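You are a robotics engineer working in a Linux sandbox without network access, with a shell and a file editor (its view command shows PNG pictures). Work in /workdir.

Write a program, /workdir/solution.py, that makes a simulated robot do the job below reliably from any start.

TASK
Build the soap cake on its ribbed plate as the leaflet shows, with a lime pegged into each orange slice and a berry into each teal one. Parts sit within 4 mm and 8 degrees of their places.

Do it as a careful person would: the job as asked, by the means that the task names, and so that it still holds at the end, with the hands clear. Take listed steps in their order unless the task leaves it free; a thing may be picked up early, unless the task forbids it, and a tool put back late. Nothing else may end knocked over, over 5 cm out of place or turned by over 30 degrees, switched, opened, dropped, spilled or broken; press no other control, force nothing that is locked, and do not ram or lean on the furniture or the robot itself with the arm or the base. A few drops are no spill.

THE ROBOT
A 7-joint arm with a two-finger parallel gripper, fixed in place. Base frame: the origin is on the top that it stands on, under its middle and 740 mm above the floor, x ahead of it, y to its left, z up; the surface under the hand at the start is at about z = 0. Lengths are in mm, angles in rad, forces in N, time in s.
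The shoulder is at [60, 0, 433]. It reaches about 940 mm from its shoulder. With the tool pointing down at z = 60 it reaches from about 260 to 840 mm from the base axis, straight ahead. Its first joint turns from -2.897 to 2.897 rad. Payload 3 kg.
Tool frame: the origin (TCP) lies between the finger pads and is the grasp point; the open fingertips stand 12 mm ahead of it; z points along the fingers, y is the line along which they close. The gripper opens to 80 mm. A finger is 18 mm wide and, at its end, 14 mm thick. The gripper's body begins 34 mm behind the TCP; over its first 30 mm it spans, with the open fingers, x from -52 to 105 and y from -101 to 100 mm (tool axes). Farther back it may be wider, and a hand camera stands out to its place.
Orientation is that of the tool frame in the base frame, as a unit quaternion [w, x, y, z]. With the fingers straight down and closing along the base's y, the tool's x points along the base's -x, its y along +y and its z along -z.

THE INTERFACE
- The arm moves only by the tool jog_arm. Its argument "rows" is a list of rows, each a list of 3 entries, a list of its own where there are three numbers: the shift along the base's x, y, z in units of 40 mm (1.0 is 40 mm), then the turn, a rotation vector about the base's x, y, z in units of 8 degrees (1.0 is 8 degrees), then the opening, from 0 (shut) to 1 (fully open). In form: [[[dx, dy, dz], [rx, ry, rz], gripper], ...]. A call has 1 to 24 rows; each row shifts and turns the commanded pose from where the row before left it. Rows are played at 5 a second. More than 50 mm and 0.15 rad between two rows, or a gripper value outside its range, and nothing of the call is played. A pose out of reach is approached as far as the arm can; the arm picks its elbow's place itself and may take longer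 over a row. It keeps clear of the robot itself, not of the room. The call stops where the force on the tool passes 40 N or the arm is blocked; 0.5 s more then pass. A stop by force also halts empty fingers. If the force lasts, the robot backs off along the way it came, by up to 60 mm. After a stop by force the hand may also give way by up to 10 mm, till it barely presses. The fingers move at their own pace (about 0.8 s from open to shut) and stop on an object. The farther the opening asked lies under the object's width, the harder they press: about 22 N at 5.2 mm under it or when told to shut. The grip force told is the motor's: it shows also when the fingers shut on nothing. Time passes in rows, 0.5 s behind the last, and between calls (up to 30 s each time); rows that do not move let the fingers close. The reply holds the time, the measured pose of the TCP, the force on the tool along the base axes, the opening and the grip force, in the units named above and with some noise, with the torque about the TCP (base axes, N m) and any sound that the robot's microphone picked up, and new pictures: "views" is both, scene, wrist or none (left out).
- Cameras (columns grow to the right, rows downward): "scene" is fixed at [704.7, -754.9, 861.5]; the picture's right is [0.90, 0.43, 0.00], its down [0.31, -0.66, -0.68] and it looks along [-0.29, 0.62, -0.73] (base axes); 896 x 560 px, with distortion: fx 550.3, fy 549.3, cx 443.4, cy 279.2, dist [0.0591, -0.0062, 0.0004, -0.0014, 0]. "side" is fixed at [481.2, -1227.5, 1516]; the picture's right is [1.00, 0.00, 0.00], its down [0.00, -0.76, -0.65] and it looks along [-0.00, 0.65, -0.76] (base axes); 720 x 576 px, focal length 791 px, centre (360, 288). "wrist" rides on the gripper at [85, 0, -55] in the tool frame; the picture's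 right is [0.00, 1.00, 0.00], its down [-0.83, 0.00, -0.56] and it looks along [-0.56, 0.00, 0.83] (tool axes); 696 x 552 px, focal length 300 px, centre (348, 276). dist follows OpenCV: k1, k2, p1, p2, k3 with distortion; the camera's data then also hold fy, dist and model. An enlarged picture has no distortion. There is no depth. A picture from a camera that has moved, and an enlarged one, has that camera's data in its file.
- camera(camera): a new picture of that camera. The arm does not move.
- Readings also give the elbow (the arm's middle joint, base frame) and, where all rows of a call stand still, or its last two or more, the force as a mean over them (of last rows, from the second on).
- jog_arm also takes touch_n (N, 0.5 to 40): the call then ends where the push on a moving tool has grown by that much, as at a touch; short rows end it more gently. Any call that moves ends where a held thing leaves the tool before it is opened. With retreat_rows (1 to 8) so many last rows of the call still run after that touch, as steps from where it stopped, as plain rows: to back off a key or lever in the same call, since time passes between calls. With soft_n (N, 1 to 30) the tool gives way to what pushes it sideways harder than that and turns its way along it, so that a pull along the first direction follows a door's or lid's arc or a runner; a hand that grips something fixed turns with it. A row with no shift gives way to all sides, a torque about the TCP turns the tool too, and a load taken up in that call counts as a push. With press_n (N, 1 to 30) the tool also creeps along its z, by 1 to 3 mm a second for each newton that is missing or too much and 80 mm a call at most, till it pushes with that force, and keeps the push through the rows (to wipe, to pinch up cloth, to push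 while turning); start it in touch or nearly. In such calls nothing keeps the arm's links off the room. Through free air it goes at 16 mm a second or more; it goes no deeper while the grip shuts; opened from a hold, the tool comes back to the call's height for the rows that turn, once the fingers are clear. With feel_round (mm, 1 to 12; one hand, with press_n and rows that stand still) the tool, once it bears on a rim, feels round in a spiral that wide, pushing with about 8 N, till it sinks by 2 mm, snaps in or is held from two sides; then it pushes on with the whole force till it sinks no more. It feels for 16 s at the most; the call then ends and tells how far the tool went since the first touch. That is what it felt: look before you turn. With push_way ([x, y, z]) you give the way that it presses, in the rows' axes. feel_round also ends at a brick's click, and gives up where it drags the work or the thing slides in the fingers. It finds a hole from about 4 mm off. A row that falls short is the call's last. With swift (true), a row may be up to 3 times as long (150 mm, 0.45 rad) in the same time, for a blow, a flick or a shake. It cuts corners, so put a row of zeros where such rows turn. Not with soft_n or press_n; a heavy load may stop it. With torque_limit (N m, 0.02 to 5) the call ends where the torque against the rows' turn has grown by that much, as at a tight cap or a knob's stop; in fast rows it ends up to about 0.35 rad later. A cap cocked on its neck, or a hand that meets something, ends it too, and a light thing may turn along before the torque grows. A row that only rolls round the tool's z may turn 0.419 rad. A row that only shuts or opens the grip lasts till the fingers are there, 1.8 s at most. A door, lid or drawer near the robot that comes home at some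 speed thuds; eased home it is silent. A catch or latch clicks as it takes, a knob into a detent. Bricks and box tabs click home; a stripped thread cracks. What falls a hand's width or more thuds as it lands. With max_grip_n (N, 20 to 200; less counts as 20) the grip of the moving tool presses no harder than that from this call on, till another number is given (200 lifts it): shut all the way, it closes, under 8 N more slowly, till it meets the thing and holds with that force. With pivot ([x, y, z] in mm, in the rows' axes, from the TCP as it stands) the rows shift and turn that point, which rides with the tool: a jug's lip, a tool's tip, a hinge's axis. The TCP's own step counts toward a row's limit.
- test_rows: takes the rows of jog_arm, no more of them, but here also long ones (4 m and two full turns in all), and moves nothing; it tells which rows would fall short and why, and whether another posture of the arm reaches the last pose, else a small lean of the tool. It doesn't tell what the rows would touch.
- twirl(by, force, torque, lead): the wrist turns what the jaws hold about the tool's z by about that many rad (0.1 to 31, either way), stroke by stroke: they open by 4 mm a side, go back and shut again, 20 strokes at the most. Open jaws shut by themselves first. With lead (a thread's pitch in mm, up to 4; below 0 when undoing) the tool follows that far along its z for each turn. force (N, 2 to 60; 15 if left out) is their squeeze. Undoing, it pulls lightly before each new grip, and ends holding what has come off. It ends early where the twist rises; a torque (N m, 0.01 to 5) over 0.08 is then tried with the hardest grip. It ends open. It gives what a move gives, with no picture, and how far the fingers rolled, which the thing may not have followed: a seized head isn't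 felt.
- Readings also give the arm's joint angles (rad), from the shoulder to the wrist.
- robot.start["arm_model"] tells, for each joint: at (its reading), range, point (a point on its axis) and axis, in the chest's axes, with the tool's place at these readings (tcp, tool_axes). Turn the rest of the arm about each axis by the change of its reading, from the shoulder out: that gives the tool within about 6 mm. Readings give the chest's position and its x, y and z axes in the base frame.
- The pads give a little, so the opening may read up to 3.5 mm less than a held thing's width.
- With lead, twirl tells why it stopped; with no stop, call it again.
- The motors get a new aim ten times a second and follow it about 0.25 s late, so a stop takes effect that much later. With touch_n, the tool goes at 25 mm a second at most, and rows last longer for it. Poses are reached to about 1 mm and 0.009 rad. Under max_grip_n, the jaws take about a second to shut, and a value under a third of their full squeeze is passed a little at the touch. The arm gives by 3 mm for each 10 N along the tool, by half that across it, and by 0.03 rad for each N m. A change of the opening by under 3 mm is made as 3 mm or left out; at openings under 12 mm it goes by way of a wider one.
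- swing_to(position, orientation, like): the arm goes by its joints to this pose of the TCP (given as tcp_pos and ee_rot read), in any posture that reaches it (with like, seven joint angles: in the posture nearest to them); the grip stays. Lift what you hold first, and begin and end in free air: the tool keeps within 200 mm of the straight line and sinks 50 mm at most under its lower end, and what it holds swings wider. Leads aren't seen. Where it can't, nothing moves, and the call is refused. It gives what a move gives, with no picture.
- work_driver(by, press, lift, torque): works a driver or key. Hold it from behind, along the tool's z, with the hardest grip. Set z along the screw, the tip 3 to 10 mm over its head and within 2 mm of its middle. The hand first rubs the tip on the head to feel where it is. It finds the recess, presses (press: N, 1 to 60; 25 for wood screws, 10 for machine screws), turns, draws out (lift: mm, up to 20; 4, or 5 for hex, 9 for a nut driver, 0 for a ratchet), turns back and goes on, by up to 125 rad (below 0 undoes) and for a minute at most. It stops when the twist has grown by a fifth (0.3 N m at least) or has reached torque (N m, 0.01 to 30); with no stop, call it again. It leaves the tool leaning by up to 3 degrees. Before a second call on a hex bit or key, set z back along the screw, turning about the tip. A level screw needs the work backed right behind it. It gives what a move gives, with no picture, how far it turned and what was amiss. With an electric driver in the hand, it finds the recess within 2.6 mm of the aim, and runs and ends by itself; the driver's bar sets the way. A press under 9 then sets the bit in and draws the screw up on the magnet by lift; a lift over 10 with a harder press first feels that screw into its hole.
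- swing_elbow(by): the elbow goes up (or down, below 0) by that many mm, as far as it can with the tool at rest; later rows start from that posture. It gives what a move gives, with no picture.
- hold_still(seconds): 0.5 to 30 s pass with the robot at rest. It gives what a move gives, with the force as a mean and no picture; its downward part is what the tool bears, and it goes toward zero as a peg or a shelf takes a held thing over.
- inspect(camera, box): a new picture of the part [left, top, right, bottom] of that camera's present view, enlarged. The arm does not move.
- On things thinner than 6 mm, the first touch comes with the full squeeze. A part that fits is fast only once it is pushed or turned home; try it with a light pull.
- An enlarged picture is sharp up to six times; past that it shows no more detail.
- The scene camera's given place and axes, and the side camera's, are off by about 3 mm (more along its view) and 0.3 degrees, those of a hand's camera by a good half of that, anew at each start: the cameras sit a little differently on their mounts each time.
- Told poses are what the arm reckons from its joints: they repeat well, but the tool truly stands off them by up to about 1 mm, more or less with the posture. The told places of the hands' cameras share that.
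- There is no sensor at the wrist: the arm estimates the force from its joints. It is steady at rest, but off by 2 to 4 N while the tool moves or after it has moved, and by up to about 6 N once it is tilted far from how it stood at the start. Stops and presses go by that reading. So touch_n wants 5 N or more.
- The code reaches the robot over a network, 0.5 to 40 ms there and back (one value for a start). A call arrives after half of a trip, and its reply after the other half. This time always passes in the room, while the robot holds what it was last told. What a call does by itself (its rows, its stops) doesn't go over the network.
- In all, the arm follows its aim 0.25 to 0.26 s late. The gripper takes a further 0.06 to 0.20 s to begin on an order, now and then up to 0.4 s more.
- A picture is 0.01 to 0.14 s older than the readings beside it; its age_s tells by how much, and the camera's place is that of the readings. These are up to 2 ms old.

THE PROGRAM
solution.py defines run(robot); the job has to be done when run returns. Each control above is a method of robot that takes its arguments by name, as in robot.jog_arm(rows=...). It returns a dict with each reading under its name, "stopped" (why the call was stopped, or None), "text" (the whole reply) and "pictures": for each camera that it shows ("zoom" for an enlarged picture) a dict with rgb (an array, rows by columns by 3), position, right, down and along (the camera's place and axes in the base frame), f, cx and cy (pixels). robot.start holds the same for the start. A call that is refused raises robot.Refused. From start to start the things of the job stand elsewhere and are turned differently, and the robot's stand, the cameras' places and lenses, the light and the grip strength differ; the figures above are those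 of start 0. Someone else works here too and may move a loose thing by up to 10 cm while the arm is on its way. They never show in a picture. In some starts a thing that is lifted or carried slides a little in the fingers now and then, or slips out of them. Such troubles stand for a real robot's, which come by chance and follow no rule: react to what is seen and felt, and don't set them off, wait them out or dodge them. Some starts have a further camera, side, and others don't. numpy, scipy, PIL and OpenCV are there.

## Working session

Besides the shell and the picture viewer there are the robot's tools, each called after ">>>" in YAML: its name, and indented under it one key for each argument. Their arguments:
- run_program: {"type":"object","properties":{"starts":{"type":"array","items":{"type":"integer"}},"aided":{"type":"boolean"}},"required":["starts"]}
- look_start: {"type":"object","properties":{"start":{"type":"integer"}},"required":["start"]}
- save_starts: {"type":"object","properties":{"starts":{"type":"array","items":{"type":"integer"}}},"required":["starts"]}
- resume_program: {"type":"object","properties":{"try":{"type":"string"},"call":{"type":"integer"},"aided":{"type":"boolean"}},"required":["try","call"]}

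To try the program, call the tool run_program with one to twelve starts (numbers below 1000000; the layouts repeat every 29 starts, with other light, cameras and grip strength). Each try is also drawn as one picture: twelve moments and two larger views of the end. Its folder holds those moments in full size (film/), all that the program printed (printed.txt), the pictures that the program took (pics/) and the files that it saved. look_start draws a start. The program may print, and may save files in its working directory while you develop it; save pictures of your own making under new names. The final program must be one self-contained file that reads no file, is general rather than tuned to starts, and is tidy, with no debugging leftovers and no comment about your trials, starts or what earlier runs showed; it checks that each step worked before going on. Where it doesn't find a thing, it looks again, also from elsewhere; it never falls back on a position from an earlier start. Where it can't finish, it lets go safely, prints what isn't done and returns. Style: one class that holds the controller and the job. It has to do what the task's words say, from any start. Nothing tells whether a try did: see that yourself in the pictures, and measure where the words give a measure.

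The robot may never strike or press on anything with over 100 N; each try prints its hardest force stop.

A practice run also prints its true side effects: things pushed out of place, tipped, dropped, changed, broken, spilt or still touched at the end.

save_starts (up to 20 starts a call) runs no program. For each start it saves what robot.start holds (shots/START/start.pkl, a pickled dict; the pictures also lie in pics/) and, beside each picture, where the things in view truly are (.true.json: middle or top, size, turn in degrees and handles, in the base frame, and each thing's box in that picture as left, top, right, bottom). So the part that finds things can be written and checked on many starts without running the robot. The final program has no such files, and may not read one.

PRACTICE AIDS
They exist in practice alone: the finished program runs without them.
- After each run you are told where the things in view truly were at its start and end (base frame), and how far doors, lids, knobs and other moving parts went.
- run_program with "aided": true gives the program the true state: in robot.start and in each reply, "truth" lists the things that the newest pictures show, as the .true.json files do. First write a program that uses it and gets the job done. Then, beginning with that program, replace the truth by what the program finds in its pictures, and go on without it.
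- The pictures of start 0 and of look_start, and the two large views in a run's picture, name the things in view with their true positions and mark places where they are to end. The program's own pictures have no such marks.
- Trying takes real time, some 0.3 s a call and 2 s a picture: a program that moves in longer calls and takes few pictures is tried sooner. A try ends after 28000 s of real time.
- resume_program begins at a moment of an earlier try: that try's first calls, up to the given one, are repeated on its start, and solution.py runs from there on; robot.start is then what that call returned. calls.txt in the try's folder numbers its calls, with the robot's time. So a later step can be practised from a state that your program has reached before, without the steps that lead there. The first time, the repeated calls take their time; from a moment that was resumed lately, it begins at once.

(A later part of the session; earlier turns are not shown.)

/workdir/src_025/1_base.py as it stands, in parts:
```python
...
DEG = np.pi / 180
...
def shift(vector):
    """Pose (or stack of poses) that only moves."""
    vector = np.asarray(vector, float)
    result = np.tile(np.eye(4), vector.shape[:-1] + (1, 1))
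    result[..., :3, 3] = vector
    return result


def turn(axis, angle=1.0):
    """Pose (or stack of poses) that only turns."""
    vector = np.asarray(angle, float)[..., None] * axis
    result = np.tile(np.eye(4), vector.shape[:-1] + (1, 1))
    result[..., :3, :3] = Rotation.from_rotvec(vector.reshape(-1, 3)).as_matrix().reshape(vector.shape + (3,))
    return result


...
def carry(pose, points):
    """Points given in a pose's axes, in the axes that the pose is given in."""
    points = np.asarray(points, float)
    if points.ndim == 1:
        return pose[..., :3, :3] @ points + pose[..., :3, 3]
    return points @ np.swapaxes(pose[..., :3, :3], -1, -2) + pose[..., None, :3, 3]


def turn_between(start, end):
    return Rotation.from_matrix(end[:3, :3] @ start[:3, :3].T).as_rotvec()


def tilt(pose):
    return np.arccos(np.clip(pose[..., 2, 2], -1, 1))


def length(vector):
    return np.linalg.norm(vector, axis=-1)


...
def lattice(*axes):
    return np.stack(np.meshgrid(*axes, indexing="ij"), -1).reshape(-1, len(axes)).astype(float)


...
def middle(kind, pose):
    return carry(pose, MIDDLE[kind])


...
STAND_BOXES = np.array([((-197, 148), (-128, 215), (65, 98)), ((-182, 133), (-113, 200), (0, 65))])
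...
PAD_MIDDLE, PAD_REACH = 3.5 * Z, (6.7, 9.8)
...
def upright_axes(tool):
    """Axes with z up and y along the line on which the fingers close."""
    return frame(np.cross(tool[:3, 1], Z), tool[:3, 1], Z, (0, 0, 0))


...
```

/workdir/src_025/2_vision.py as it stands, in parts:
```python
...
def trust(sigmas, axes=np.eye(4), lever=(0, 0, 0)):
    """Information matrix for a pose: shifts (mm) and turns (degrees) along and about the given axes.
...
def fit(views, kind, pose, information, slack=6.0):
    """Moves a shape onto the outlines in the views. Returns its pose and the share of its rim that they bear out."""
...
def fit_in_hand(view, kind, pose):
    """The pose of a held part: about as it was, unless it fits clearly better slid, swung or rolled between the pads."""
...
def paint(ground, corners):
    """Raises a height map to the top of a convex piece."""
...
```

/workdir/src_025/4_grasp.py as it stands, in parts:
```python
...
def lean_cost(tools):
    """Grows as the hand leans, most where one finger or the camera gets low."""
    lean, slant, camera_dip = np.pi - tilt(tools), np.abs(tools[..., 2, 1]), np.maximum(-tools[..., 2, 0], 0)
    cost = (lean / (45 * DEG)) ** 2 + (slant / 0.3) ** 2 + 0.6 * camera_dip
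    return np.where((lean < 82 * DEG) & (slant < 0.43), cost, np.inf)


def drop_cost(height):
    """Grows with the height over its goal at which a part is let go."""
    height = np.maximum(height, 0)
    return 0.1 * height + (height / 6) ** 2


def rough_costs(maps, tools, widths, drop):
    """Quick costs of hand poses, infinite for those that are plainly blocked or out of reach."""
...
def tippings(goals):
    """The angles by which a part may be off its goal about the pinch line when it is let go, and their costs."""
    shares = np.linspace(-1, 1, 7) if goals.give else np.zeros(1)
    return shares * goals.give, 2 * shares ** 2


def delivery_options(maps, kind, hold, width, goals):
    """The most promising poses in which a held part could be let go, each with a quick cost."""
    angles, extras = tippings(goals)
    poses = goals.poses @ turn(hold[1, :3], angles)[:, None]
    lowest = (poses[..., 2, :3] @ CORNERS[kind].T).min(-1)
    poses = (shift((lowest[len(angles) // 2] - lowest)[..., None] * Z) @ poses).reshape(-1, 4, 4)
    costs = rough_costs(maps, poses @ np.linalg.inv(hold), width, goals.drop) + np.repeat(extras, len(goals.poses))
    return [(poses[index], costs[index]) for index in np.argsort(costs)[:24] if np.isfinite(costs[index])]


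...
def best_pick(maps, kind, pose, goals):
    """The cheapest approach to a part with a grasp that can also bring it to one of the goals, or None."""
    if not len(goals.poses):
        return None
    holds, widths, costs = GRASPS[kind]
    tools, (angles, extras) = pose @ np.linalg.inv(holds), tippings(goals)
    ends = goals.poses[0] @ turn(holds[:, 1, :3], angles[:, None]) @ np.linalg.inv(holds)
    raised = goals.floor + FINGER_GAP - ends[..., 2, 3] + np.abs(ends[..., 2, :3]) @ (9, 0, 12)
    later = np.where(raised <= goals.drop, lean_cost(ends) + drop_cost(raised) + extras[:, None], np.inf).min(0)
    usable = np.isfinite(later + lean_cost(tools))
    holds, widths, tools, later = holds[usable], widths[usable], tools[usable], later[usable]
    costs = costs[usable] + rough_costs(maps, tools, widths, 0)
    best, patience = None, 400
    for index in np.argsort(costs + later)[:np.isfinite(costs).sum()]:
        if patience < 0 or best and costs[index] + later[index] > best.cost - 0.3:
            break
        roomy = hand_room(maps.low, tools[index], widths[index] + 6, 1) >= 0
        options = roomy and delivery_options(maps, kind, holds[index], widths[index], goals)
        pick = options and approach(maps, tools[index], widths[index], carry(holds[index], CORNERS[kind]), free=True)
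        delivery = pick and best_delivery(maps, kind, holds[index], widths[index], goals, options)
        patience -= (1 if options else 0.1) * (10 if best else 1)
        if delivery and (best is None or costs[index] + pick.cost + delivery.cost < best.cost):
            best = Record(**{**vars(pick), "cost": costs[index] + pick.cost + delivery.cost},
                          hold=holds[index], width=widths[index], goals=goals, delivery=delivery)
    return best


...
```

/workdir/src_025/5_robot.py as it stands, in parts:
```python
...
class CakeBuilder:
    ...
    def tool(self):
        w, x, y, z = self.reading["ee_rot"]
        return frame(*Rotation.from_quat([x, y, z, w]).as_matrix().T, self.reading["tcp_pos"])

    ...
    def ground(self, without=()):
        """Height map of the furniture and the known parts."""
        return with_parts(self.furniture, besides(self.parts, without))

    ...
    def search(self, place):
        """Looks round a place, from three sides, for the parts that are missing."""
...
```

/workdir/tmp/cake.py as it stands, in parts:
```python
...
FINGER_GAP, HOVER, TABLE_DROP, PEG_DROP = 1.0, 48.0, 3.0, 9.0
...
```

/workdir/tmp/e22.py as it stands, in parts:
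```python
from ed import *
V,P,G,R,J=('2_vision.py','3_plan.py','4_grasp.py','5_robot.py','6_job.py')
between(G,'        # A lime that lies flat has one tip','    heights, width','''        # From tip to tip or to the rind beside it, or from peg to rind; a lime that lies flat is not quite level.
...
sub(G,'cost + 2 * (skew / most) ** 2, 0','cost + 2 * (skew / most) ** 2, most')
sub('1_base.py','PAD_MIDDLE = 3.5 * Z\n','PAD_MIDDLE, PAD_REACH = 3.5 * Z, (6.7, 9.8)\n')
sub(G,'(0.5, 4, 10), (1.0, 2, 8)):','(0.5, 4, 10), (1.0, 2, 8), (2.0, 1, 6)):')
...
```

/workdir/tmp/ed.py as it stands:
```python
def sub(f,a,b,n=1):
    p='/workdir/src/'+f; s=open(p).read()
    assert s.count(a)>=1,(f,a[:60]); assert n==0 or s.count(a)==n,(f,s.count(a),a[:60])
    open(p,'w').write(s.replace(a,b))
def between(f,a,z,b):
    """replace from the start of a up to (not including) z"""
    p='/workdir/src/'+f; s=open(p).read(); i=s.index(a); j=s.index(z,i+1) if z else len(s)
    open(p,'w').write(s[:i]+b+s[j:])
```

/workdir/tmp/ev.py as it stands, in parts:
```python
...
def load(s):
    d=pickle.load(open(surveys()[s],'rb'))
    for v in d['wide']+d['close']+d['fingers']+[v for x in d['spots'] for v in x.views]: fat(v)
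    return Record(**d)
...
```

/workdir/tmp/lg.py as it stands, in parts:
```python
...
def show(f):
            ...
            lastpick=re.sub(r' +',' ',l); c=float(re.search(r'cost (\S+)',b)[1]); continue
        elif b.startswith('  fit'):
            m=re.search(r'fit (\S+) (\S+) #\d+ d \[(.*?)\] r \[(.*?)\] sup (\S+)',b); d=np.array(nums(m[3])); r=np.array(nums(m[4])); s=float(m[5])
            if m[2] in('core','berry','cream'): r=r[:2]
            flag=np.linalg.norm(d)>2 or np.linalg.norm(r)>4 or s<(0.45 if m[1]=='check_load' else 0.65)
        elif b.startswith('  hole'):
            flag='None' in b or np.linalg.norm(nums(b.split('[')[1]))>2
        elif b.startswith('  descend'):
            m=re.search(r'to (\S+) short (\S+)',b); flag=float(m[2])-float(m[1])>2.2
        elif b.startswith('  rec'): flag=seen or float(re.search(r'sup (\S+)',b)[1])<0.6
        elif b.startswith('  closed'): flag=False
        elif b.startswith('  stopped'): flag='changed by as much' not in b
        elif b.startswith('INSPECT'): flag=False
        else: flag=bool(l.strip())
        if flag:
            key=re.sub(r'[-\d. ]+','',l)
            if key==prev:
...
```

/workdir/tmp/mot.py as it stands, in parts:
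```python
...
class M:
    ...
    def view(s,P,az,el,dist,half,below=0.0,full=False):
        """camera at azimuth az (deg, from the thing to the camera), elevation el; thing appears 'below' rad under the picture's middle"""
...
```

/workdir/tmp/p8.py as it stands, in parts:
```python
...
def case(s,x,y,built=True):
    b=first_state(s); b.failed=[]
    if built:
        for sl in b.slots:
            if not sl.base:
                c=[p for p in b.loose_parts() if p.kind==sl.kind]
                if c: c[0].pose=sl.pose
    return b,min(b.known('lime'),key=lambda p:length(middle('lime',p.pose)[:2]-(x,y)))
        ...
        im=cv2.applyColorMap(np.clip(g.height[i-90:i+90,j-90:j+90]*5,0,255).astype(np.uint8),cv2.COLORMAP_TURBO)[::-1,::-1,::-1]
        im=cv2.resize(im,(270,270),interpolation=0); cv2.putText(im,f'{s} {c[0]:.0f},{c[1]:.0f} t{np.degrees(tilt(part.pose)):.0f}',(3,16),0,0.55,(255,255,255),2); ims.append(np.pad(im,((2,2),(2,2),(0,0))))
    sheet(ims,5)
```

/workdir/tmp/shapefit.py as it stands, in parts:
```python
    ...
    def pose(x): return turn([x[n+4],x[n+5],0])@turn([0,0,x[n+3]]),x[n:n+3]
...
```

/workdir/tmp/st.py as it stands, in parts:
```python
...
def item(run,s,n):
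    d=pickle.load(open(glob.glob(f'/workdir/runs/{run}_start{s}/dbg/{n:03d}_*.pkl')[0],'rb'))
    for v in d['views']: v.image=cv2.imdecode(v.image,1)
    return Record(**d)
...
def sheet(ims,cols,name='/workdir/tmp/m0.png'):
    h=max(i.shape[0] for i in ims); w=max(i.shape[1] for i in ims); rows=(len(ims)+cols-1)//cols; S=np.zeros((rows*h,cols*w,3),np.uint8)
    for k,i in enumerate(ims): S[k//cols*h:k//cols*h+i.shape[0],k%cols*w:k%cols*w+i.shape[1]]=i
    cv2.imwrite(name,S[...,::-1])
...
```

```bash
cd /workdir && python tmp/lg.py 025 104 88 92 -m 70 | cut -c1-200
```

```text
== 025_start104
   43 REFUSED swing_to it found no way there; nothing moved [2.27, 0.48, -1.22, 2.93, 1.16, 0.56, -1.87] [2.55, 0.83, -1.29, 2.95, 1.35, 0.95, -0.91]
 230 PICK orange [166.4 362.9 28.4] t0 h23 cost 2.3 w54/80 [177. 363. 36.] lean 7 cam -7 sl -0 -> [211. 189. 25.] t0 l8 1s #34 call 210
   270 REFUSED swing_to it found no way there; nothing moved [1.4, -0.04, -0.9, 2.81, -1.6, 0.17, -1.47] [1.95, -0.57, -1.59, 2.9, -1.29, 0.59, -1.96]
       (x1 more)
 292 PICK teal [276.7 562.3 28.2] t0 h-126 cost 0.9 w53/79 [277. 562. 36.] lean 0 cam 0 sl -0 -> [307. 149. 25.] t0 l0 2s #43 call 258
   323 descend [307. 228. 53.] lean 0 cam 0 sl 0 to -0.7 short 3.0 err [0. 0.1] 0.2deg F [-0.1 2.7 0.3] STOP
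 396 PICK teal [ 84.4 535.8 19.5] t0 h-138 cost 7.5 w53/79 [ 86. 534. 40.] lean 19 cam 19 sl -0 -> [228. 149. 25.] t0 l19 6s #59 call 336
   405 REFUSED swing_to it found no way there; nothing moved [1.19, -0.13, -0.92, 2.94, -1.03, 0.23, -2.66] [1.66, -0.68, -1.5, 2.96, -1.31, 0.7, -2.54]
   453 REFUSED swing_to it found no way there; nothing moved [-0.4, 0.08, 1.28, 2.86, 1.57, 0.14, 0.49] [-0.39, -0.54, 1.54, 2.92, 1.27, 0.59, 1.52]
       (x3 more)
 611 PICK lime [ 178.5 -116.8 25.8] t0 h-144 cost 2.0 w13/39 [ 180. -118. 42.] lean 33 cam 33 sl -0 way [ 29. -40.] -> [209. 189. 53.] t0 l32 5s #98 c
   642 hole measure_holes #102 None
   689 rec lime [344. 76.4 17.5] t92 h169 sup 0.94 n3 #105
   689 ### Setback: no grasp for any lime part.
 689 PICK lime [344. 76.4 17.5] t92 h169 cost 3.6 w32/40 [346. 76. 25.] lean 10 cam 10 sl 2 -> [218. 404. 18.] t94 l9 27s #106 call 525
   776 rec lime [199.6 404.5 16.4] t94 h-47 sup 0.96 n3 #110
 826 PICK lime [267.5 130.6 68.6] t0 h120 cost 1.4 w13/23 [268. 131. 85.] lean 17 cam 17 sl 0 -> [267. 130. 53.] t0 l17 3s #117 call 591
   855 hole measure_holes #121 None
   874 REFUSED swing_to it found no way there; nothing moved [0.22, -0.33, 0.75, 2.93, 0.43, 0.57, 0.56] [-0.39, -0.54, 1.54, 2.92, 1.27, 0.59, 1.52]
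   886 REFUSED swing_to it found no way there; nothing moved [-0.61, 0.22, 1.29, 2.95, -0.26, 0.46, 0.12] [-1.24, 0.62, 1.57, 2.91, -1.33, 0.66, -1.58]
 1032 PICK berry [234.3 64.3 25.4] t0 h1 cost 3.5 w20/46 [235. 63. 41.] lean 38 cam 38 sl -0 way [ 12. -16.] -> [226. 148. 53.] t0 l38 2s #150 call 71
   1053 fit check_load berry #152 d [-3.8 -0.1 2.3] r [ 0. -13.2 -0. ] sup 0.60
   1058 hole measure_holes #154 None
   1065 descend [230. 146. 90.] lean 51 cam 51 sl 0 to 0.3 short 6.8 err [ 0.4 -0.3] 0.1deg F [-0.4 0.8 0.3] STOP
   1069 fit confirm berry #155 d [ 0. 0. -0.] r [ 0. 0. -0.] sup 0.00
   1069 SEARCH [226. 148. 53.] {'berry': 1}
   1101 REFUSED swing_to it found no way there; nothing moved [-2.14, 1.35, 1.9, 2.92, -1.01, 1.43, -1.6] [-2.0, 1.03, 1.47, 2.93, -1.32, 1.02, -1.58]
   1108 REFUSED swing_to it found no way there; nothing moved [-2.07, 0.39, 1.75, 3.01, -0.7, 0.47, -1.96] [-1.8, 0.92, 1.7, 2.95, -0.99, 1.04, -2.08]
       (x6 more)
   1181 rec berry [215.3 135.4 23.3] t70 h-60 sup 0.10 n3 #156
   1181 rec berry [250.9 140.7 75.4] t84 h-79 sup 0.42 n3 #157
   1181 ### Setback: a berry part is not in its place.
   1181 REFUSED swing_to it found no way there; nothing moved [-1.47, 0.32, 1.85, 2.95, -0.93, 0.35, -2.65] [-1.15, 0.63, 1.54, 2.89, -1.32, 0.64, -2.31]
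   1188 REFUSED swing_to it found no way there; nothing moved [-1.28, 0.22, 1.78, 2.96, -0.84, 0.28, -2.61] [-1.21, 0.49, 1.65, 2.94, -1.09, 0.69, -1.26]
       (x3 more)
   1217 fit inspect berry #164 d [-0.9 0.2 0.2] r [ 0.3 1.7 -1.4] sup 0.59
   1217 SEARCH [324. 468. 0.] {'berry': 1}
   1232 ### Setback: not found yet: berry.
   1232 SEARCH [322. -92. 0.] {'berry': 1}
   1271 REFUSED swing_to it found no way there; nothing moved [0.37, -0.12, 0.44, 2.96, 0.24, 0.22, -3.36] [-0.42, -0.71, 1.3, 2.96, 1.13, 0.71, -3.32]
   1280 REFUSED swing_to it found no way there; nothing moved [-0.09, -0.54, 0.9, 2.99, 0.59, 0.73, -1.76] [-0.14, -0.65, 1.01, 2.96, 0.59, 1.03, -0.55]
       (x1 more)
   1294 rec berry [257.3 137.8 50.3] t95 h101 sup 0.17 n3 #167
   1294 rec berry [250.7 141. 73.9] t92 h90 sup 0.83 n4 #168
       (x1 more)
   1320 ### Setback: no grasp for any berry part.
   1336 rec berry [250.7 140.9 74.6] t89 h-38 sup 0.68 n3 #172
   1336 ### Setback: no grasp for any berry part.
   1353 rec berry [250.7 140.9 74.6] t89 h-108 sup 0.68 n3 #174
   1353 ### Setback: no grasp for any berry part.
   1353 CUT #175 2
   1353 ### The cake is complete.
== 025_start88
   82 REFUSED swing_to it found no way there; nothing moved [-2.48, 1.41, 2.17, 2.76, -0.5, 1.82, -1.94] [-2.49, 1.45, 1.57, 2.92, -1.09, 1.63, -1.94]
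 117 PICK orange [838.7 331.5 24. ] t17 h155 cost 7.2 w54/80 [826. 343. 38.] lean 45 cam 43 sl 12 -> [505. 47. 25.] t0 l56 2s #19 call 132
   155 fit check_load orange #22 d [-2.3 -0.2 3.3] r [ 0.2 -3.7 0.3] sup 0.81
   155 ### Setback: a orange part slid in the fingers.
   162 REFUSED swing_to it found no way there; nothing moved [1.63, 0.86, -1.2, 2.56, -0.72, 0.56, -0.41] [2.49, 1.07, -1.8, 2.96, -1.17, -0.09, -0.78]
   167 REFUSED swing_to it found no way there; nothing moved [2.76, 0.54, -2.12, 2.9, -1.65, 0.44, -0.52] [2.47, 0.96, -1.49, 2.87, -0.77, 0.05, -0.87]
       (x2 more)
   192 ### Setback: the arm falls short of its way.
 192 PICK orange [865.4 210.7 28.3] t0 h43 cost 5.6 w54/80 [864. 219. 33.] lean 30 cam 30 sl 0 -> [505. 47. 25.] t0 l30 0s #26 call 188
   214 fit check_load orange #28 d [-0.6 -0. -2. ] r [-0.8 -4.8 1.6] sup 0.64
   223 fit check_load orange #29 d [-1.4 0.1 5.3] r [-0.6 2.8 0. ] sup 0.64
   223 ### Setback: a orange part slid in the fingers.
   226 fit check_load orange #30 d [1.9 0.1 1.6] r [ 1.1 6.3 -1.6] sup 0.75
   226 ### Setback: a orange part slid in the fingers.
 595 PICK lime [175. 11.1 15.9] t0 h-42 cost 11.5 w19/27 [183. 15. 29.] lean 60 cam 60 sl -0 way [22. 12.] -> [506. 44. 53.] t0 l60 7s #101 call 480
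   621 fit check_load lime #103 d [ 0.6 -1.7 0.7] r [3.4 0.6 5. ] sup 0.52
   627 hole measure_holes #105 None
 639 PICK lime [173. -66.5 26.1] t0 h-178 cost 6.5 w45/59 [174. -69. 34.] lean 41 cam 39 sl 11 way [ 20. -15.] -> [570. 286. 9.] t0 l41 19s #107 call 
   686 stopped swing_to the held thing left the tool; the commanded pose is now the measured one [0.4, 1.6, 1.8]
   692 SEARCH [572. 284. 200.] {'lime': 1}
   730 rec lime [644.7 344. 16. ] t99 h-20 sup 0.98 n3 #110
   730 ### Setback: a lime part slipped out of the fingers.
 730 PICK lime [644.7 344. 16. ] t99 h-20 cost 8.5 w46/72 [643. 344. 24.] lean 9 cam -9 sl -1 -> [506. 44. 53.] t15 l75 4s #111 call 550
   753 fit check_load lime #113 d [-0.9 0.3 0.1] r [-0.3 4.8 -0. ] sup 0.97
 772 PICK lime [507.3 43.7 68.4] t0 h90 cost 0.0 w13/39 [507. 44. 85.] lean 0 cam 0 sl 0 -> [507. 43. 53.] t0 l0 1s #117 call 577
   791 fit check_load lime #119 d [ 1.2 0.3 -2.2] r [-0.2 -0.9 0.2] sup 0.63
 826 PICK berry [199.7 77.8 8.8] t92 h-117 cost 4.9 w21/47 [205. 84. 18.] lean 32 cam 32 sl -1 -> [614. 230. 11.] t65 l17 32s #132 call 612
   910 rec berry [627. 243. 19.] t91 h-121 sup 0.96 n3 #136
 910 PICK berry [627. 243. 19.] t91 h-121 cost 3.5 w20/46 [633. 249. 26.] lean 23 cam -23 sl 0 -> [524. 86. 52.] t0 l68 1s #137 call 647
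   928 fit check_load berry #139 d [1. 0.3 1.9] r [-0.1 14.5 -0. ] sup 0.53
   938 hole measure_holes #141 None
   944 descend [531. 86. 81.] lean 53 cam 53 sl -0 to -0.7 short 11.6 err [0.3 0.6] 0.4deg F [0.4 2.3 2.6] STOP
   949 descend [533. 86. 81.] lean 53 cam 53 sl -0 to -0.7 short 11.2 err [ 0.5 -0.3] 0.2deg F [1.4 0.9 1.6] STOP
       (x5 more)
 1112 PICK cream [ 291.1 -226.2 30.9] t0 h-0 cost 0.3 w32/46 [ 291. -226. 34.] lean 0 cam 0 sl -0 -> [465. 86. 71.] t0 l0 0s #176 call 788
   1166 ### The cake is complete.
== 025_start92
   121 rec lime [274.9 63.6 40. ] t14 h0 sup 0.00 n3 #13
   121 survey 17 plate [500.9 121.6] corr [-0.2 1.7 -2.6] gains [1. 1.1 1.1]
   121 SEARCH [541. 81. 0.] {'lime': 1}
   158 rec lime [235.3 -86. 25.2] t0 h-155 sup 1.07 n3 #19
 587 PICK lime [269.1 47.6 25.1] t0 h1 cost 2.6 w13/39 [269. 49. 42.] lean 15 cam 15 sl 0 way [-1. 48.] -> [541. 81. 52.] t0 l15 1s #98 call 484
   592 REFUSED swing_to it found no way there; nothing moved [-0.14, 0.3, 0.37, 2.8, -0.73, 0.32, -0.24] [-0.56, 0.28, 0.8, 2.94, -1.46, 0.46, 0.09]
   616 hole measure_holes #102 None
 628 PICK lime [235.3 -86. 25.2] t0 h-155 cost 1.2 w13/39 [237. -89. 44.] lean 30 cam 30 sl -0 -> [460. 162. 52.] t0 l30 1s #104 call 514
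   650 hole measure_holes #108 None
 751 PICK berry [ 414.2 -226.5 25.4] t0 h-6 cost 0.4 w20/46 [ 414. -227. 35.] lean 7 cam 7 sl 0 -> [500. 63. 53.] t0 l8 7s #131 call 596
   776 SEARCH [ 415. -227. 9.] {'berry': 1}
   818 rec berry [ 324.1 -257.3 18.9] t91 h-129 sup 0.97 n3 #133
   818 ### Setback: the fingers missed a berry part.
 818 PICK berry [ 324.1 -257.3 18.9] t91 h-129 cost 4.7 w20/46 [ 330. -255. 28.] lean 16 cam -16 sl 0 -> [500. 63. 53.] t0 l75 1s #134 call 634
   839 fit check_load berry #136 d [ 0.7 0.2 -0.2] r [-0.1 11. -0. ] sup 0.57
   850 hole measure_holes #138 None
   856 descend [501. 54. 75.] lean 65 cam 65 sl 0 to 3.9 short 12.2 err [0. 0.1] 0.4deg F [-1. -0.7 1.5] STOP
   861 descend [501. 52. 75.] lean 64 cam 64 sl 0 to 3.9 short 12.9 err [-0.6 -0. ] 0.3deg F [-0.7 -0.6 1.6] STOP
 872 PICK berry [234.6 3.2 25.8] t0 h3 cost 2.1 w20/46 [236. 1. 37.] lean 22 cam 22 sl 0 -> [442. 122. 53.] t0 l22 7s #142 call 672
   902 REFUSED swing_to it found no way there; nothing moved [-1.13, 0.78, 1.0, 2.73, 2.14, -0.47, -1.43] [-1.95, 1.02, 1.78, 2.84, 0.97, 0.56, -0.14]
   910 REFUSED swing_to it found no way there; nothing moved [-1.55, 1.71, 1.64, 2.38, 2.63, -0.56, -2.08] [-2.77, 1.26, 2.56, 2.96, -0.2, 1.59, 1.14]
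   915 ### Setback: the arm falls short of its way.
 957 PICK cream [ 340.1 -184.8 31.3] t0 h-7 cost 0.2 w32/58 [ 340. -185. 35.] lean 0 cam 0 sl 0 -> [501. 121. 70.] t0 l0 0s #158 call 725
   1004 ### The cake is complete.
```

```bash
cd /workdir && python tmp/lg.py 025 104 -a 1030 1070 | cut -c1-200; python tmp/lg.py 025 88 -a 905 1010 | cut -c1-200 | grep -v stopped; python tmp/lg.py 025 99 -a 818 850 | cut -c1-200; cd tmp; python st.py 025 104#151 104#152 104#153 88#138 88#139 88#140 92#135 92#136 92#137; grep -n "def fit_in_hand" -A32 ../src/2_vision.py
```

```text
 1032 fit confirm berry #149 d [-0.8 0.6 -0.4] r [ 0. -0.4 1.6] sup 0.92
 1032 PICK berry [234.3 64.3 25.4] t0 h1 cost 3.5 w20/46 [235. 63. 41.] lean 38 cam 38 sl -0 way [ 12. -16.] -> [226. 148. 53.] t0 l38 2s #150 call 712
 1041 fit reach_for berry #151 d [-0.2 -0.8 0.1] r [0. 0. 0.2] sup 0.99
 1049 descend to 0.0 short 0.6 err [-0.3 -0.6] 0.4deg F [0.2 0.2 1.4]
 1050 closed 17.9 20.8
 1053 fit check_load berry #152 d [-3.8 -0.1 2.3] r [ 0. -13.2 -0. ] sup 0.60
 1058 fit check_load berry #153 d [0. 0. 0.] r [-0. 0. -0.] sup 0.55
 1058 hole measure_holes #154 None
 1065 descend [230. 146. 90.] lean 51 cam 51 sl 0 to 0.3 short 6.8 err [ 0.4 -0.3] 0.1deg F [-0.4 0.8 0.3] STOP
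 1069 fit confirm berry #155 d [ 0. 0. -0.] r [ 0. 0. -0.] sup 0.00
 1069 SEARCH [226. 148. 53.] {'berry': 1}
 910 rec berry [627. 243. 19.] t91 h-121 sup 0.96 n3 #136
 910 PICK berry [627. 243. 19.] t91 h-121 cost 3.5 w20/46 [633. 249. 26.] lean 23 cam -23 sl 0 -> [524. 86. 52.] t0 l68 1s #137 call 647
 915 fit reach_for berry #138 d [ 0. -0.7 0. ] r [ 0. -0. -0.3] sup 0.99
 923 descend to 0.0 short 0.0 err [1. 0.1] 0.5deg F [0. 1. 1.3]
 925 closed 17.8 26.0
 928 fit check_load berry #139 d [1. 0.3 1.9] r [-0.1 14.5 -0. ] sup 0.53
 938 fit check_load berry #140 d [ 0. -0. 0.1] r [ 0. -0. -0.] sup 0.51
 938 hole measure_holes #141 None
 944 descend [531. 86. 81.] lean 53 cam 53 sl -0 to -0.7 short 11.6 err [0.3 0.6] 0.4deg F [0.4 2.3 2.6] STOP
 946 fit check_load berry #142 d [-0. -0.1 0.1] r [ 0. -0.1 -0. ] sup 0.52
 949 descend [533. 86. 81.] lean 53 cam 53 sl -0 to -0.7 short 11.2 err [ 0.5 -0.3] 0.2deg F [1.4 0.9 1.6] STOP
 951 fit check_load berry #143 d [-0.1 -0. 0.1] r [ 0. -0.1 -0. ] sup 0.50
 955 descend [529. 86. 81.] lean 53 cam 53 sl -0 to -0.7 short 10.9 err [-0.1 -0.3] 0.6deg F [1.2 1.8 2.3] STOP
 957 fit check_load berry #144 d [-0. 0. -0.] r [-0. -0. -0.] sup 0.52
 961 descend [531. 88. 81.] lean 53 cam 53 sl -0 to -0.7 short 11.3 err [0.1 0.4] 0.2deg F [-0.4 3. 2.8] STOP
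 963 fit check_load berry #145 d [0. 0. 0.] r [ 0. -0. -0.] sup 0.51
 967 descend [531. 84. 81.] lean 53 cam 53 sl -0 to -0.7 short 11.4 err [ 0.4 -0.3] 0.3deg F [-0.3 3.8 4. ] STOP
 969 fit check_load berry #146 d [-0. 0. 0.] r [ 0. -0. -0.] sup 0.53
 972 descend [535. 86. 81.] lean 53 cam 53 sl -0 to -0.7 short 11.2 err [ 0.7 -0.1] 0.3deg F [-1.3 3. 2.3] STOP
 974 fit check_load berry #147 d [-0.1 0. 0. ] r [-0. -0.1 -0. ] sup 0.51
 980 descend [527. 86. 81.] lean 53 cam 53 sl -0 to -0.7 short 2.8 err [ 0.4 -0.2] 0.3deg F [-1.9 1.3 2.7] STOP
 984 fit confirm berry #148 d [0.6 0. 0.7] r [-0. 0.2 0.3] sup 1.00
 984 PICK berry [ 495.3 -145.1 25.5] t0 h3 cost 0.4 w20/46 [ 495. -145. 35.] lean 0 cam -0 sl -0 -> [407. 87. 52.] t0 l0 2s #149 call 703
 994 fit reach_for berry #150 d [ 0.6 -0.1 0. ] r [-0. -0. -1.5] sup 0.94
 1002 descend to 0.0 short 0.2 err [0.3 0.7] 0.1deg F [0.4 1.3 1.5]
 1003 closed 18.0 26.4
 1006 fit check_load berry #151 d [-0.1 0.3 -0.2] r [ 0.1 0. -0. ] sup 0.61
 818 fit confirm lime #120 d [ 0. -0.2 -0.3] r [-0.8 -0.9 -0.2] sup 0.91
 818 PICK lime [178.7 -37.3 24.6] t0 h163 cost 13.6 w45/71 [188. -40. 32.] lean 25 cam -25 sl 0 -> [424. 129. 52.] t5 l20 3s #121 call 595
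 832 fit reach_for lime #122 d [-0.6 -0.2 0.1] r [-0. -0.1 -0.1] sup 1.06
 840 descend to 0.0 short 1.0 err [0.1 0.3] 0.3deg F [ 0.8 -2.1 -0.5]
 842 closed 43.9 26.8
 842 stopped jog_arm stopped in row 3: the held thing left the tool; the commanded pose is now the measured one [-0.1, 0.5, -2.3]
 850 SEARCH [187. -40. 56.] {'lime': 1}
166:def fit_in_hand(view, kind, pose):
167-    """The pose of a held part: about as it was, unless it fits clearly better slid, swung or rolled between the pads."""
168-    axes, pads = upright_axes(view.tool), carry(view.tool, PAD_MIDDLE)
169-    lever, rolls = pads - middle(kind, pose), kind == "lime"
170-    firm, support = fit([view], kind, pose, trust([1, 0.4, 0.6, 3 if rolls else 1, 2, 1], axes, lever), 3.0)
171-    slips = [(0, 0, 0), (4, 0, 0), (9, 0, 0), (2, 15, 0), (2, -15, 0)] + [(0, 0, 12), (0, 0, -12)] * rolls
172-    guesses = [shift(pads - Z * drop) @ turn(axes[:3, :2] @ (roll, swing), DEG) @ shift(-pads) @ pose
173-               for drop, swing, roll in slips]
174-    fits = [fit([view], kind, guess, trust([3, 0.6, 5, 6 if rolls else 1, 8, 1], axes, lever), 4.0) for guess in guesses]
175-    return max(fits + [(firm, support + 0.06)], key=lambda pair: pair[1])[0]
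176-
177-
178-def find_hole(view, place, axes=np.eye(4), search=6.0):
179-    """The middle of a dark peg hole near a place on a flat face, or None."""
180-    ticks = np.arange(-search - 6, search + 6, 0.25)
181-    patch = place + lattice(ticks, ticks, [0]) @ axes[:3, :3].T
182-    pixels = project(view, patch)[0]
183-    if not in_picture(view, pixels).all():
184-        return None
185-    value = sample(view.image, pixels.reshape(len(ticks), -1, 2)).max(-1)
186-    dark = (value < 0.68 * np.median(value)) & ~behind_hand(view, patch).reshape(value.shape)
187-    dark = cv2.morphologyEx(dark.astype(np.uint8), cv2.MORPH_OPEN, np.ones((5, 5)))
188-    for contour in cv2.findContours(dark, cv2.RETR_EXTERNAL, cv2.CHAIN_APPROX_NONE)[0]:
189-        (column, row), radius = cv2.minEnclosingCircle(contour)
190-        if abs(radius / 4 - HOLE_RADIUS) < 0.7 and cv2.contourArea(contour) > 0.6 * np.pi * radius ** 2:
191-            return place + axes[:3, :2] @ (ticks[0] + np.array([row, column]) / 4)
192-    return None
193-
194-
195-def centre_of_colour(views, kind, place):
196-    """The middle of the space near a place that shows a kind's colour in most views."""
197-    ticks = np.arange(-54, 55, 3)
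198-    space = (place + lattice(ticks, ticks, ticks)).reshape(len(ticks), -1, 3)
```

View /workdir/tmp/m0.png

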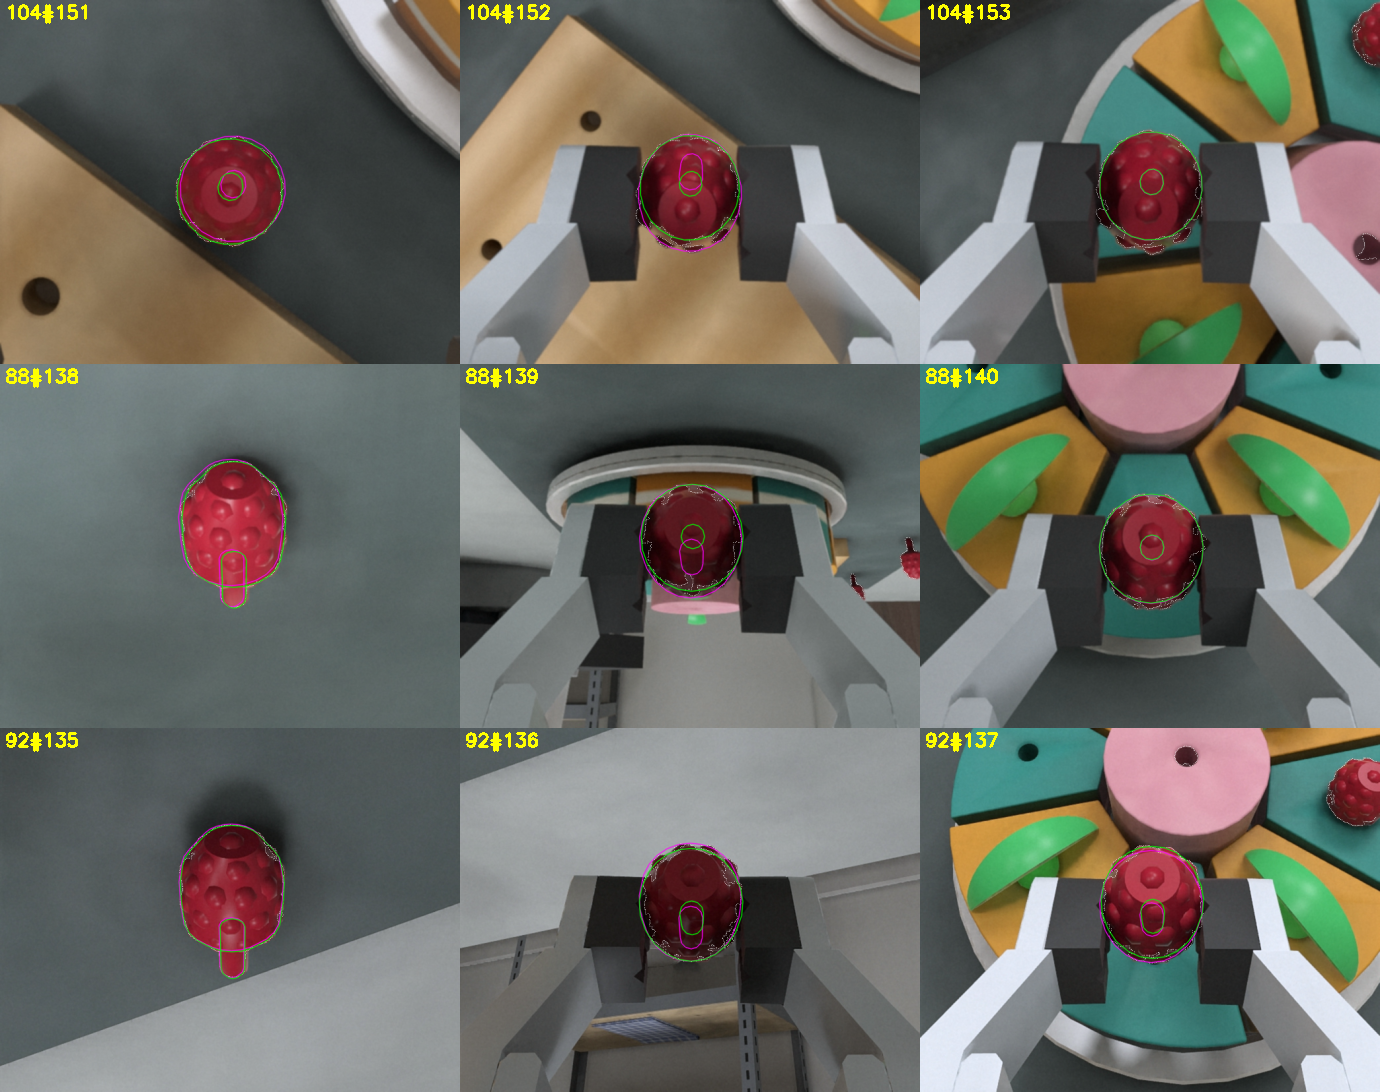

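```bash
cd /workdir/tmp && cat > q3.py <<'E'
from st import *
import re,os
kind=sys.argv[1]
for f in sorted(glob.glob('/workdir/runs/02[1-9]_*/log.txt')):
    L=open(f).read().split('\n')
    for i,l in enumerate(L):
        m=re.search(r'fit check_load '+kind+r' #(\d+) d \[(.*?)\] r \[(.*?)\] sup (.*)',l)
        if m:
            d,r=np.array(m[2].split(),float),np.array(m[3].split(),float)
            if length(d)>1.8 or length(r)>4:
                nxt=[]
                for k in L[i+1:i+40]:
                    if 'PICK' in k: break
                    if 'descend' in k: nxt.append(re.search(r'short (\S+)',k)[1])
                    if '###' in k: nxt.append(k.split('###')[1][9:45])
                print(f.split('/')[3].replace('_start',' '),'#'+m[1],d,r,m[4],nxt)
E
python q3.py berry; grep -c "check_load berry" ../runs/02[1-9]_*/log.txt | awk -F: '{s+=$2} END{print s}'; echo; python q3.py cream; sed -n '/^def outline/,/^def fit_in_hand/p' ../src/2_vision.py
```

```text
022 13 #147 [ 1.5 -0.1 -1.3] [-0.  -8.2 -0. ] 0.59 ['4.2']
022 26 #124 [-2.6  0.3  2.2] [-0.1 -6.8 -0. ] 0.52 ['-0.4']
023 28 #21 [-3.2 -0.   2.6] [-0.   0.9  0. ] 0.48 ['-0.5']
023 28 #123 [ 3.4 -0.  -2.8] [-0.7 16.8 -0.3] 0.45 [' the arm falls short of its way.', ' a berry part slid in the fingers.', '12.1', '12.3', '5.1']
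023 28 #124 [-2.7 -0.   1.8] [  0.  -10.3   0. ] 0.53 [' a berry part slid in the fingers.', '12.1', '12.3', '5.1']
023 6 #135 [ 2.6  0.3 -1.5] [-0.1  8.2 -0. ] 0.63 ['5.3']
025 104 #152 [-3.8 -0.1  2.3] [  0.  -13.2  -0. ] 0.60 ['6.8', ' a berry part is not in its place.', ' not found yet: berry.']
025 88 #139 [1.  0.3 1.9] [-0.1 14.5 -0. ] 0.53 ['11.6', '11.2', '10.9', '11.3', '11.4', '11.2', '2.8']
025 92 #136 [ 0.7  0.2 -0.2] [-0.1 11.  -0. ] 0.57 ['12.2', '12.9', '3.9']
199

def outline(view, kind):
    """Evenly spaced sub-pixel points on the borders of a colour, with their outward normals."""
    if kind not in view.outlines:
        mask = colour_mask(view, kind)
        contours = [c[:, 0] for c in cv2.findContours(mask, cv2.RETR_EXTERNAL, cv2.CHAIN_APPROX_NONE)[0] if len(c) > 12]
        pixels = np.concatenate(contours + [np.empty((0, 2), int)])[:60000:2]
        pixels = pixels[in_picture(view, pixels, 4)]
        normals = np.empty((0, 2))
        if len(pixels):
            soft = cv2.GaussianBlur(mask.astype(np.float32), (0, 0), 2.5)
            slope = np.stack([cv2.Sobel(soft, -1, 1, 0), cv2.Sobel(soft, -1, 0, 1)], -1)
            normals = -unit(slope[pixels[:, 1], pixels[:, 0]])
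            offsets = np.arange(-4, 5.1, 0.5)
            profile = sample(view.image, pixels[:, None] + offsets[:, None] * normals[:, None])
            outside = profile[:, -3:].mean(1)
            contrast = profile[:, :3].mean(1) - outside
            share = np.einsum("ntc,nc->nt", profile - outside[:, None], contrast) / (length(contrast)[:, None] ** 2 + 1)
            pixels = pixels + normals * (offsets[0] - 0.25 + 0.5 * np.clip(share, 0, 1).sum(1))[:, None]
        view.outlines[kind] = pixels, normals
    return view.outlines[kind]


# ---------------------------------------------------------------- fitting shapes to outlines

def silhouette_gaps(view, kind, pose, pixels):
    """For picture points: their distance (mm) outside a shape's silhouette, its normal and its 3D point there."""
    gaps, normals = np.full(len(pixels), np.inf), np.zeros((len(pixels), 2))
    points = np.zeros((len(pixels), 3))
    for piece in SHAPES[kind]:
        corners = carry(pose, piece)
        flat = project(view, corners)[0]
        first = cv2.convexHull(flat.astype(np.float32), returnPoints=False)[:, 0]
        second = np.roll(first, -1)
        edges = flat[second] - flat[first]
        outward = unit(edges[:, ::-1] * [1, -1])
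        distance = pixels @ outward.T - (outward * flat[first]).sum(1)
        side, distance = distance.argmax(1), distance.max(1)
        share = ((pixels - flat[first[side]]) * edges[side]).sum(1) / (length(edges[side]) ** 2 + 1e-9)
        on_edge = corners[first[side]] + np.clip(share, 0, 1)[:, None] * (corners[second] - corners[first])[side]
        nearer = distance < gaps
        gaps[nearer], normals[nearer], points[nearer] = distance[nearer], outward[side[nearer]], on_edge[nearer]
    return gaps * project(view, points)[1] / view.focal, normals, points


def nearby_outline(view, kind, pose, slack):
    """Up to some 200 outline points round a shape, and how many pixels of outline each stands for."""
    pixels, normals = outline(view, kind)
    centre, depth = project(view, middle(kind, pose))
    scale = depth / view.focal
    near = np.flatnonzero(length(pixels - centre) * scale < 1.3 * REACH[kind] + slack)
    stride = len(near) // 200 + 1
    return Record(view=view, pixels=pixels[near[::stride]], normals=normals[near[::stride]], spacing=2.2 * stride,
                  scale=scale)


def trust(sigmas, axes=np.eye(4), lever=(0, 0, 0)):
    """Information matrix for a pose: shifts (mm) and turns (degrees) along and about the given axes.

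    The shifts are those of the point that lies by a lever off the part's middle."""
    motion = np.eye(6)
    motion[:3, 3:] = np.cross(np.eye(3), lever).T
    basis = motion.T @ np.kron(np.eye(2), axes[:3, :3])
    return basis @ np.diag((np.array(sigmas, float) * np.repeat([1, DEG], 3)) ** -2) @ basis.T


def fit(views, kind, pose, information, slack=6.0):
    """Moves a shape onto the outlines in the views. Returns its pose and the share of its rim that they bear out."""
    start, pose, data = pose, pose.copy(), [nearby_outline(view, kind, pose, slack) for view in views]
    finest = 0.9 if kind == "cream" else 0.45
    # The arm's told poses are a little off, so each of several views may shift by itself.
    wobble, firmness = np.zeros((len(data), 3)), 1.5 if len(data) > 1 else 1e4
    for scale in np.r_[np.geomspace(slack, finest, 9), [finest] * 3]:
        centre = middle(kind, pose)
        matrix = np.eye(6 + wobble.size) * firmness
        matrix[:6, :6] = information
        pull = matrix @ np.r_[middle(kind, start) - centre, turn_between(pose, start), -wobble.ravel()]
        for index, d in enumerate(data):
            gaps, normals, points = silhouette_gaps(d.view, kind, shift(wobble[index]) @ pose, d.pixels)
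            usable = ((normals * d.normals).sum(1) > (0.0 if scale > 3 else 0.6)) & ~behind_hand(d.view, points)
            weights = usable * d.spacing * d.scale / (1 + (gaps / scale) ** 2) ** 2 / (1.5 * scale ** 2)
            lean = -(normals * (d.pixels - d.view.centre)).sum(1) / d.view.focal
            push = np.c_[normals, lean] @ d.view.camera[:3, :3].T
            jacobian = np.c_[push, np.cross(points - centre, push), np.kron(np.arange(len(data)) == index, push)]
            matrix += jacobian.T @ (weights[:, None] * jacobian)
            pull += jacobian.T @ (weights * gaps)
            d.explained = d.spacing * (usable * np.exp(-0.5 * (gaps / (1.6 * finest)) ** 2)).sum()
        step = np.linalg.solve(matrix, pull)
        pose = shift(centre + step[:3]) @ turn(step[3:6]) @ shift(-centre) @ pose
        wobble += step[6:].reshape(-1, 3)
    hulls = [cv2.convexHull(project(view, carry(pose, CORNERS[kind]))[0].astype(np.float32)) for view in views]
    return pose, np.mean([d.explained / cv2.arcLength(hull, True) for d, hull in zip(data, hulls)])


def fit_in_hand(view, kind, pose):
```

```bash
cd /workdir && python - <<'E'
import sys; sys.path.insert(0,'tmp')
from ed import *
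between('2_vision.py','def fit_in_hand','def find_hole','''def fit_in_hand(view, kind, pose):
    """The pose of a held part: about as it was, unless it fits clearly better slid, swung or rolled between the pads.

    A berry's outline does not tell its swing, and only a lime can roll."""
    axes, pads = upright_axes(view.tool), carry(view.tool, PAD_MIDDLE)
    lever, rolls, swings = pads - middle(kind, pose), kind == "lime", kind != "berry"
    firm, support = fit([view], kind, pose, trust([1, 0.4, 0.6, 1 + 2 * rolls, 1 + swings, 1], axes, lever), 3.0)
    slips = [(0, 0, 0), (4, 0, 0), (9, 0, 0)] + [(2, 15, 0), (2, -15, 0)] * swings + [(0, 0, 12), (0, 0, -12)] * rolls
    guesses = [shift(pads - Z * drop) @ turn(axes[:3, :2] @ (roll, swing), DEG) @ shift(-pads) @ pose
               for drop, swing, roll in slips]
    loose = trust([3 if swings else 1, 0.6, 5, 6 if rolls else 1, 8 if swings else 1, 1], axes, lever)
    fits = [fit([view], kind, guess, loose, 4.0) for guess in guesses]
    return max(fits + [(firm, support + 0.06)], key=lambda pair: pair[1])[0]


''')
sub('4_grasp.py','''    tools, (angles, extras) = pose @ np.linalg.inv(holds), tippings(goals)
    ends = goals.poses[0] @ turn(holds[:, 1, :3], angles[:, None]) @ np.linalg.inv(holds)
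    raised = goals.floor + FINGER_GAP - ends[..., 2, 3] + np.abs(ends[..., 2, :3]) @ (9, 0, 12)
    later = np.where(raised <= goals.drop, lean_cost(ends) + drop_cost(raised) + extras[:, None], np.inf).min(0)
    usable = np.isfinite(later + lean_cost(tools))
    holds, widths, tools, later = holds[usable], widths[usable], tools[usable], later[usable]
    costs = costs[usable] + rough_costs(maps, tools, widths, 0)
''','''    usable = np.isfinite(lean_cost(pose[:3, :3] @ np.swapaxes(holds[:, :3, :3], 1, 2)))
    holds, widths, costs = holds[usable], widths[usable], costs[usable]
    later = delivery_costs(holds, goals)
    holds, widths, costs, later = (values[np.isfinite(later)] for values in (holds, widths, costs, later))
    tools = pose @ np.linalg.inv(holds)
    costs = costs + rough_costs(maps, tools, widths, 0)
''')
sub('4_grasp.py','''def delivery_options(''','''def delivery_costs(holds, goals):
    """The least that it can cost to let go of a part at the goals, for each of many holds."""
    least, grasps = np.full(len(holds), np.inf), np.linalg.inv(holds)
    for angle, extra in zip(*tippings(goals)):
        tools = goals.poses[0] @ turn(holds[:, 1, :3] * angle) @ grasps
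        raised = goals.floor + FINGER_GAP - tools[:, 2, 3] + np.abs(tools[:, 2, :3]) @ (9, 0, 12)
        least = np.where(raised <= goals.drop, np.minimum(least, lean_cost(tools) + drop_cost(raised) + extra), least)
    return least


def delivery_options(''')
sub('1_base.py','''    result = np.tile(np.eye(4), vector.shape[:-1] + (1, 1))
    result[..., :3, :3] = Rotation''','''    result = np.tile(np.eye(4), vector.shape[:-1] + (1, 1))
    result[..., :3, :3] = Rotation''')
E
sh tmp/build.sh; cd tmp; python q4.py; cat > q5.py <<'E'
from st import *
import re,os
for f in sorted(glob.glob('/workdir/runs/02[2-9]_*/log.txt')):
    run,s=f.split('/')[3].split('_start')
    for m in re.finditer(r'fit check_load berry #(\d+) d \[(.*?)\] r \[(.*?)\] sup (.*)',open(f).read()):
        d=item(run,s,int(m[1])); v=d.views[0]; r=fit_in_hand(v,'berry',d.before); A=v.tool[:3,:3]
        dd=A.T@(middle('berry',r)-middle('berry',d.before)); rr=A.T@np.degrees(turn_between(d.before,r))
        if length(dd)>1.3 or length(rr)>3: print(run,s,m[1],dd,rr,'old',m[2],'|',m[3])
E
python q5.py; cat > q6.py <<'E'
from p8 import *
ims=[]
for s,x,y in [(2,160,-79),(21,167,-37),(24,166,-6),(12,179,-38),(1,175,11),(26,173,-12)]:
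    b,part=case(s,x,y); c=middle('lime',part.pose); g=b.ground(); paint(g,lattice(*STAND_BOXES[0])); i,j=(c[:2]-g.origin).astype(int)
    print(s,c,np.degrees(np.arctan2(part.pose[1,0],part.pose[0,0])))
    im=cv2.applyColorMap(np.clip(g.height[i-50:i+130,j-90:j+90]*5,0,255).astype(np.uint8),cv2.COLORMAP_TURBO)[::-1,::-1,::-1]
    im=cv2.resize(im,(450,450),interpolation=0); cv2.putText(im,f'{s} {c[0]:.0f},{c[1]:.0f} t{np.degrees(tilt(part.pose)):.0f}',(3,16),0,0.55,(255,255,255),2); ims.append(np.pad(im,((2,2),(2,2),(0,0))))
sheet(ims,3)
E
python q6.py; python -c "
import json
d=json.load(open('/workdir/shots/24/pics/000_scene.true.json')); print(type(d)); print([t.get('name') for t in (d if isinstance(d,list) else d['things'])])"
```

```text
(10, 10)
imported (217, 370) {'orange': 55508, 'teal': 55508, 'core': 16580, 'lime': 196490, 'berry': 78432, 'cream': 18240}
state (219, 370)
(330, 370) 9.687337160110474
022 26 124 [-4.37  0.27  4.36] [-0.09 -0.14 -0.05] old -2.6  0.3  2.2 | -0.1 -6.8 -0. 
025 104 152 [-5.38 -0.19  5.02] [ 0.09 -0.42  0.06] old -3.8 -0.1  2.3 |   0.  -13.2  -0. 
025 92 137 [ 1.92  0.23 -0.74] [-0.04 -0.09  0.11] old 0.5 0.2 0.6 | -0.  -0.4  0.2
2 [160.42 -78.92  25.2 ] -29.543523057907144
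21 [166.87 -37.39  16.48] -101.9698794676135
24 [166.    -5.77  25.42] -164.66650467136193
12 [178.8  -37.91  25.02] 162.4716432641521
1 [175.32  11.44  16.04] 137.31602626505304
26 [173.38 -11.6   16.14] -66.11620636910571
<class 'dict'>
['lemongrass soap slice', 'pegged soap lime', 'mint soap slice', 'soap berry', 'lemongrass soap slice', 'pegged soap lime', 'mint soap slice', 'soap berry', 'lemongrass soap slice', 'pegged soap lime', 'mint soap slice', 'soap berry', 'lemongrass soap slice', 'pegged soap lime', 'mint soap slice', 'soap berry']
```

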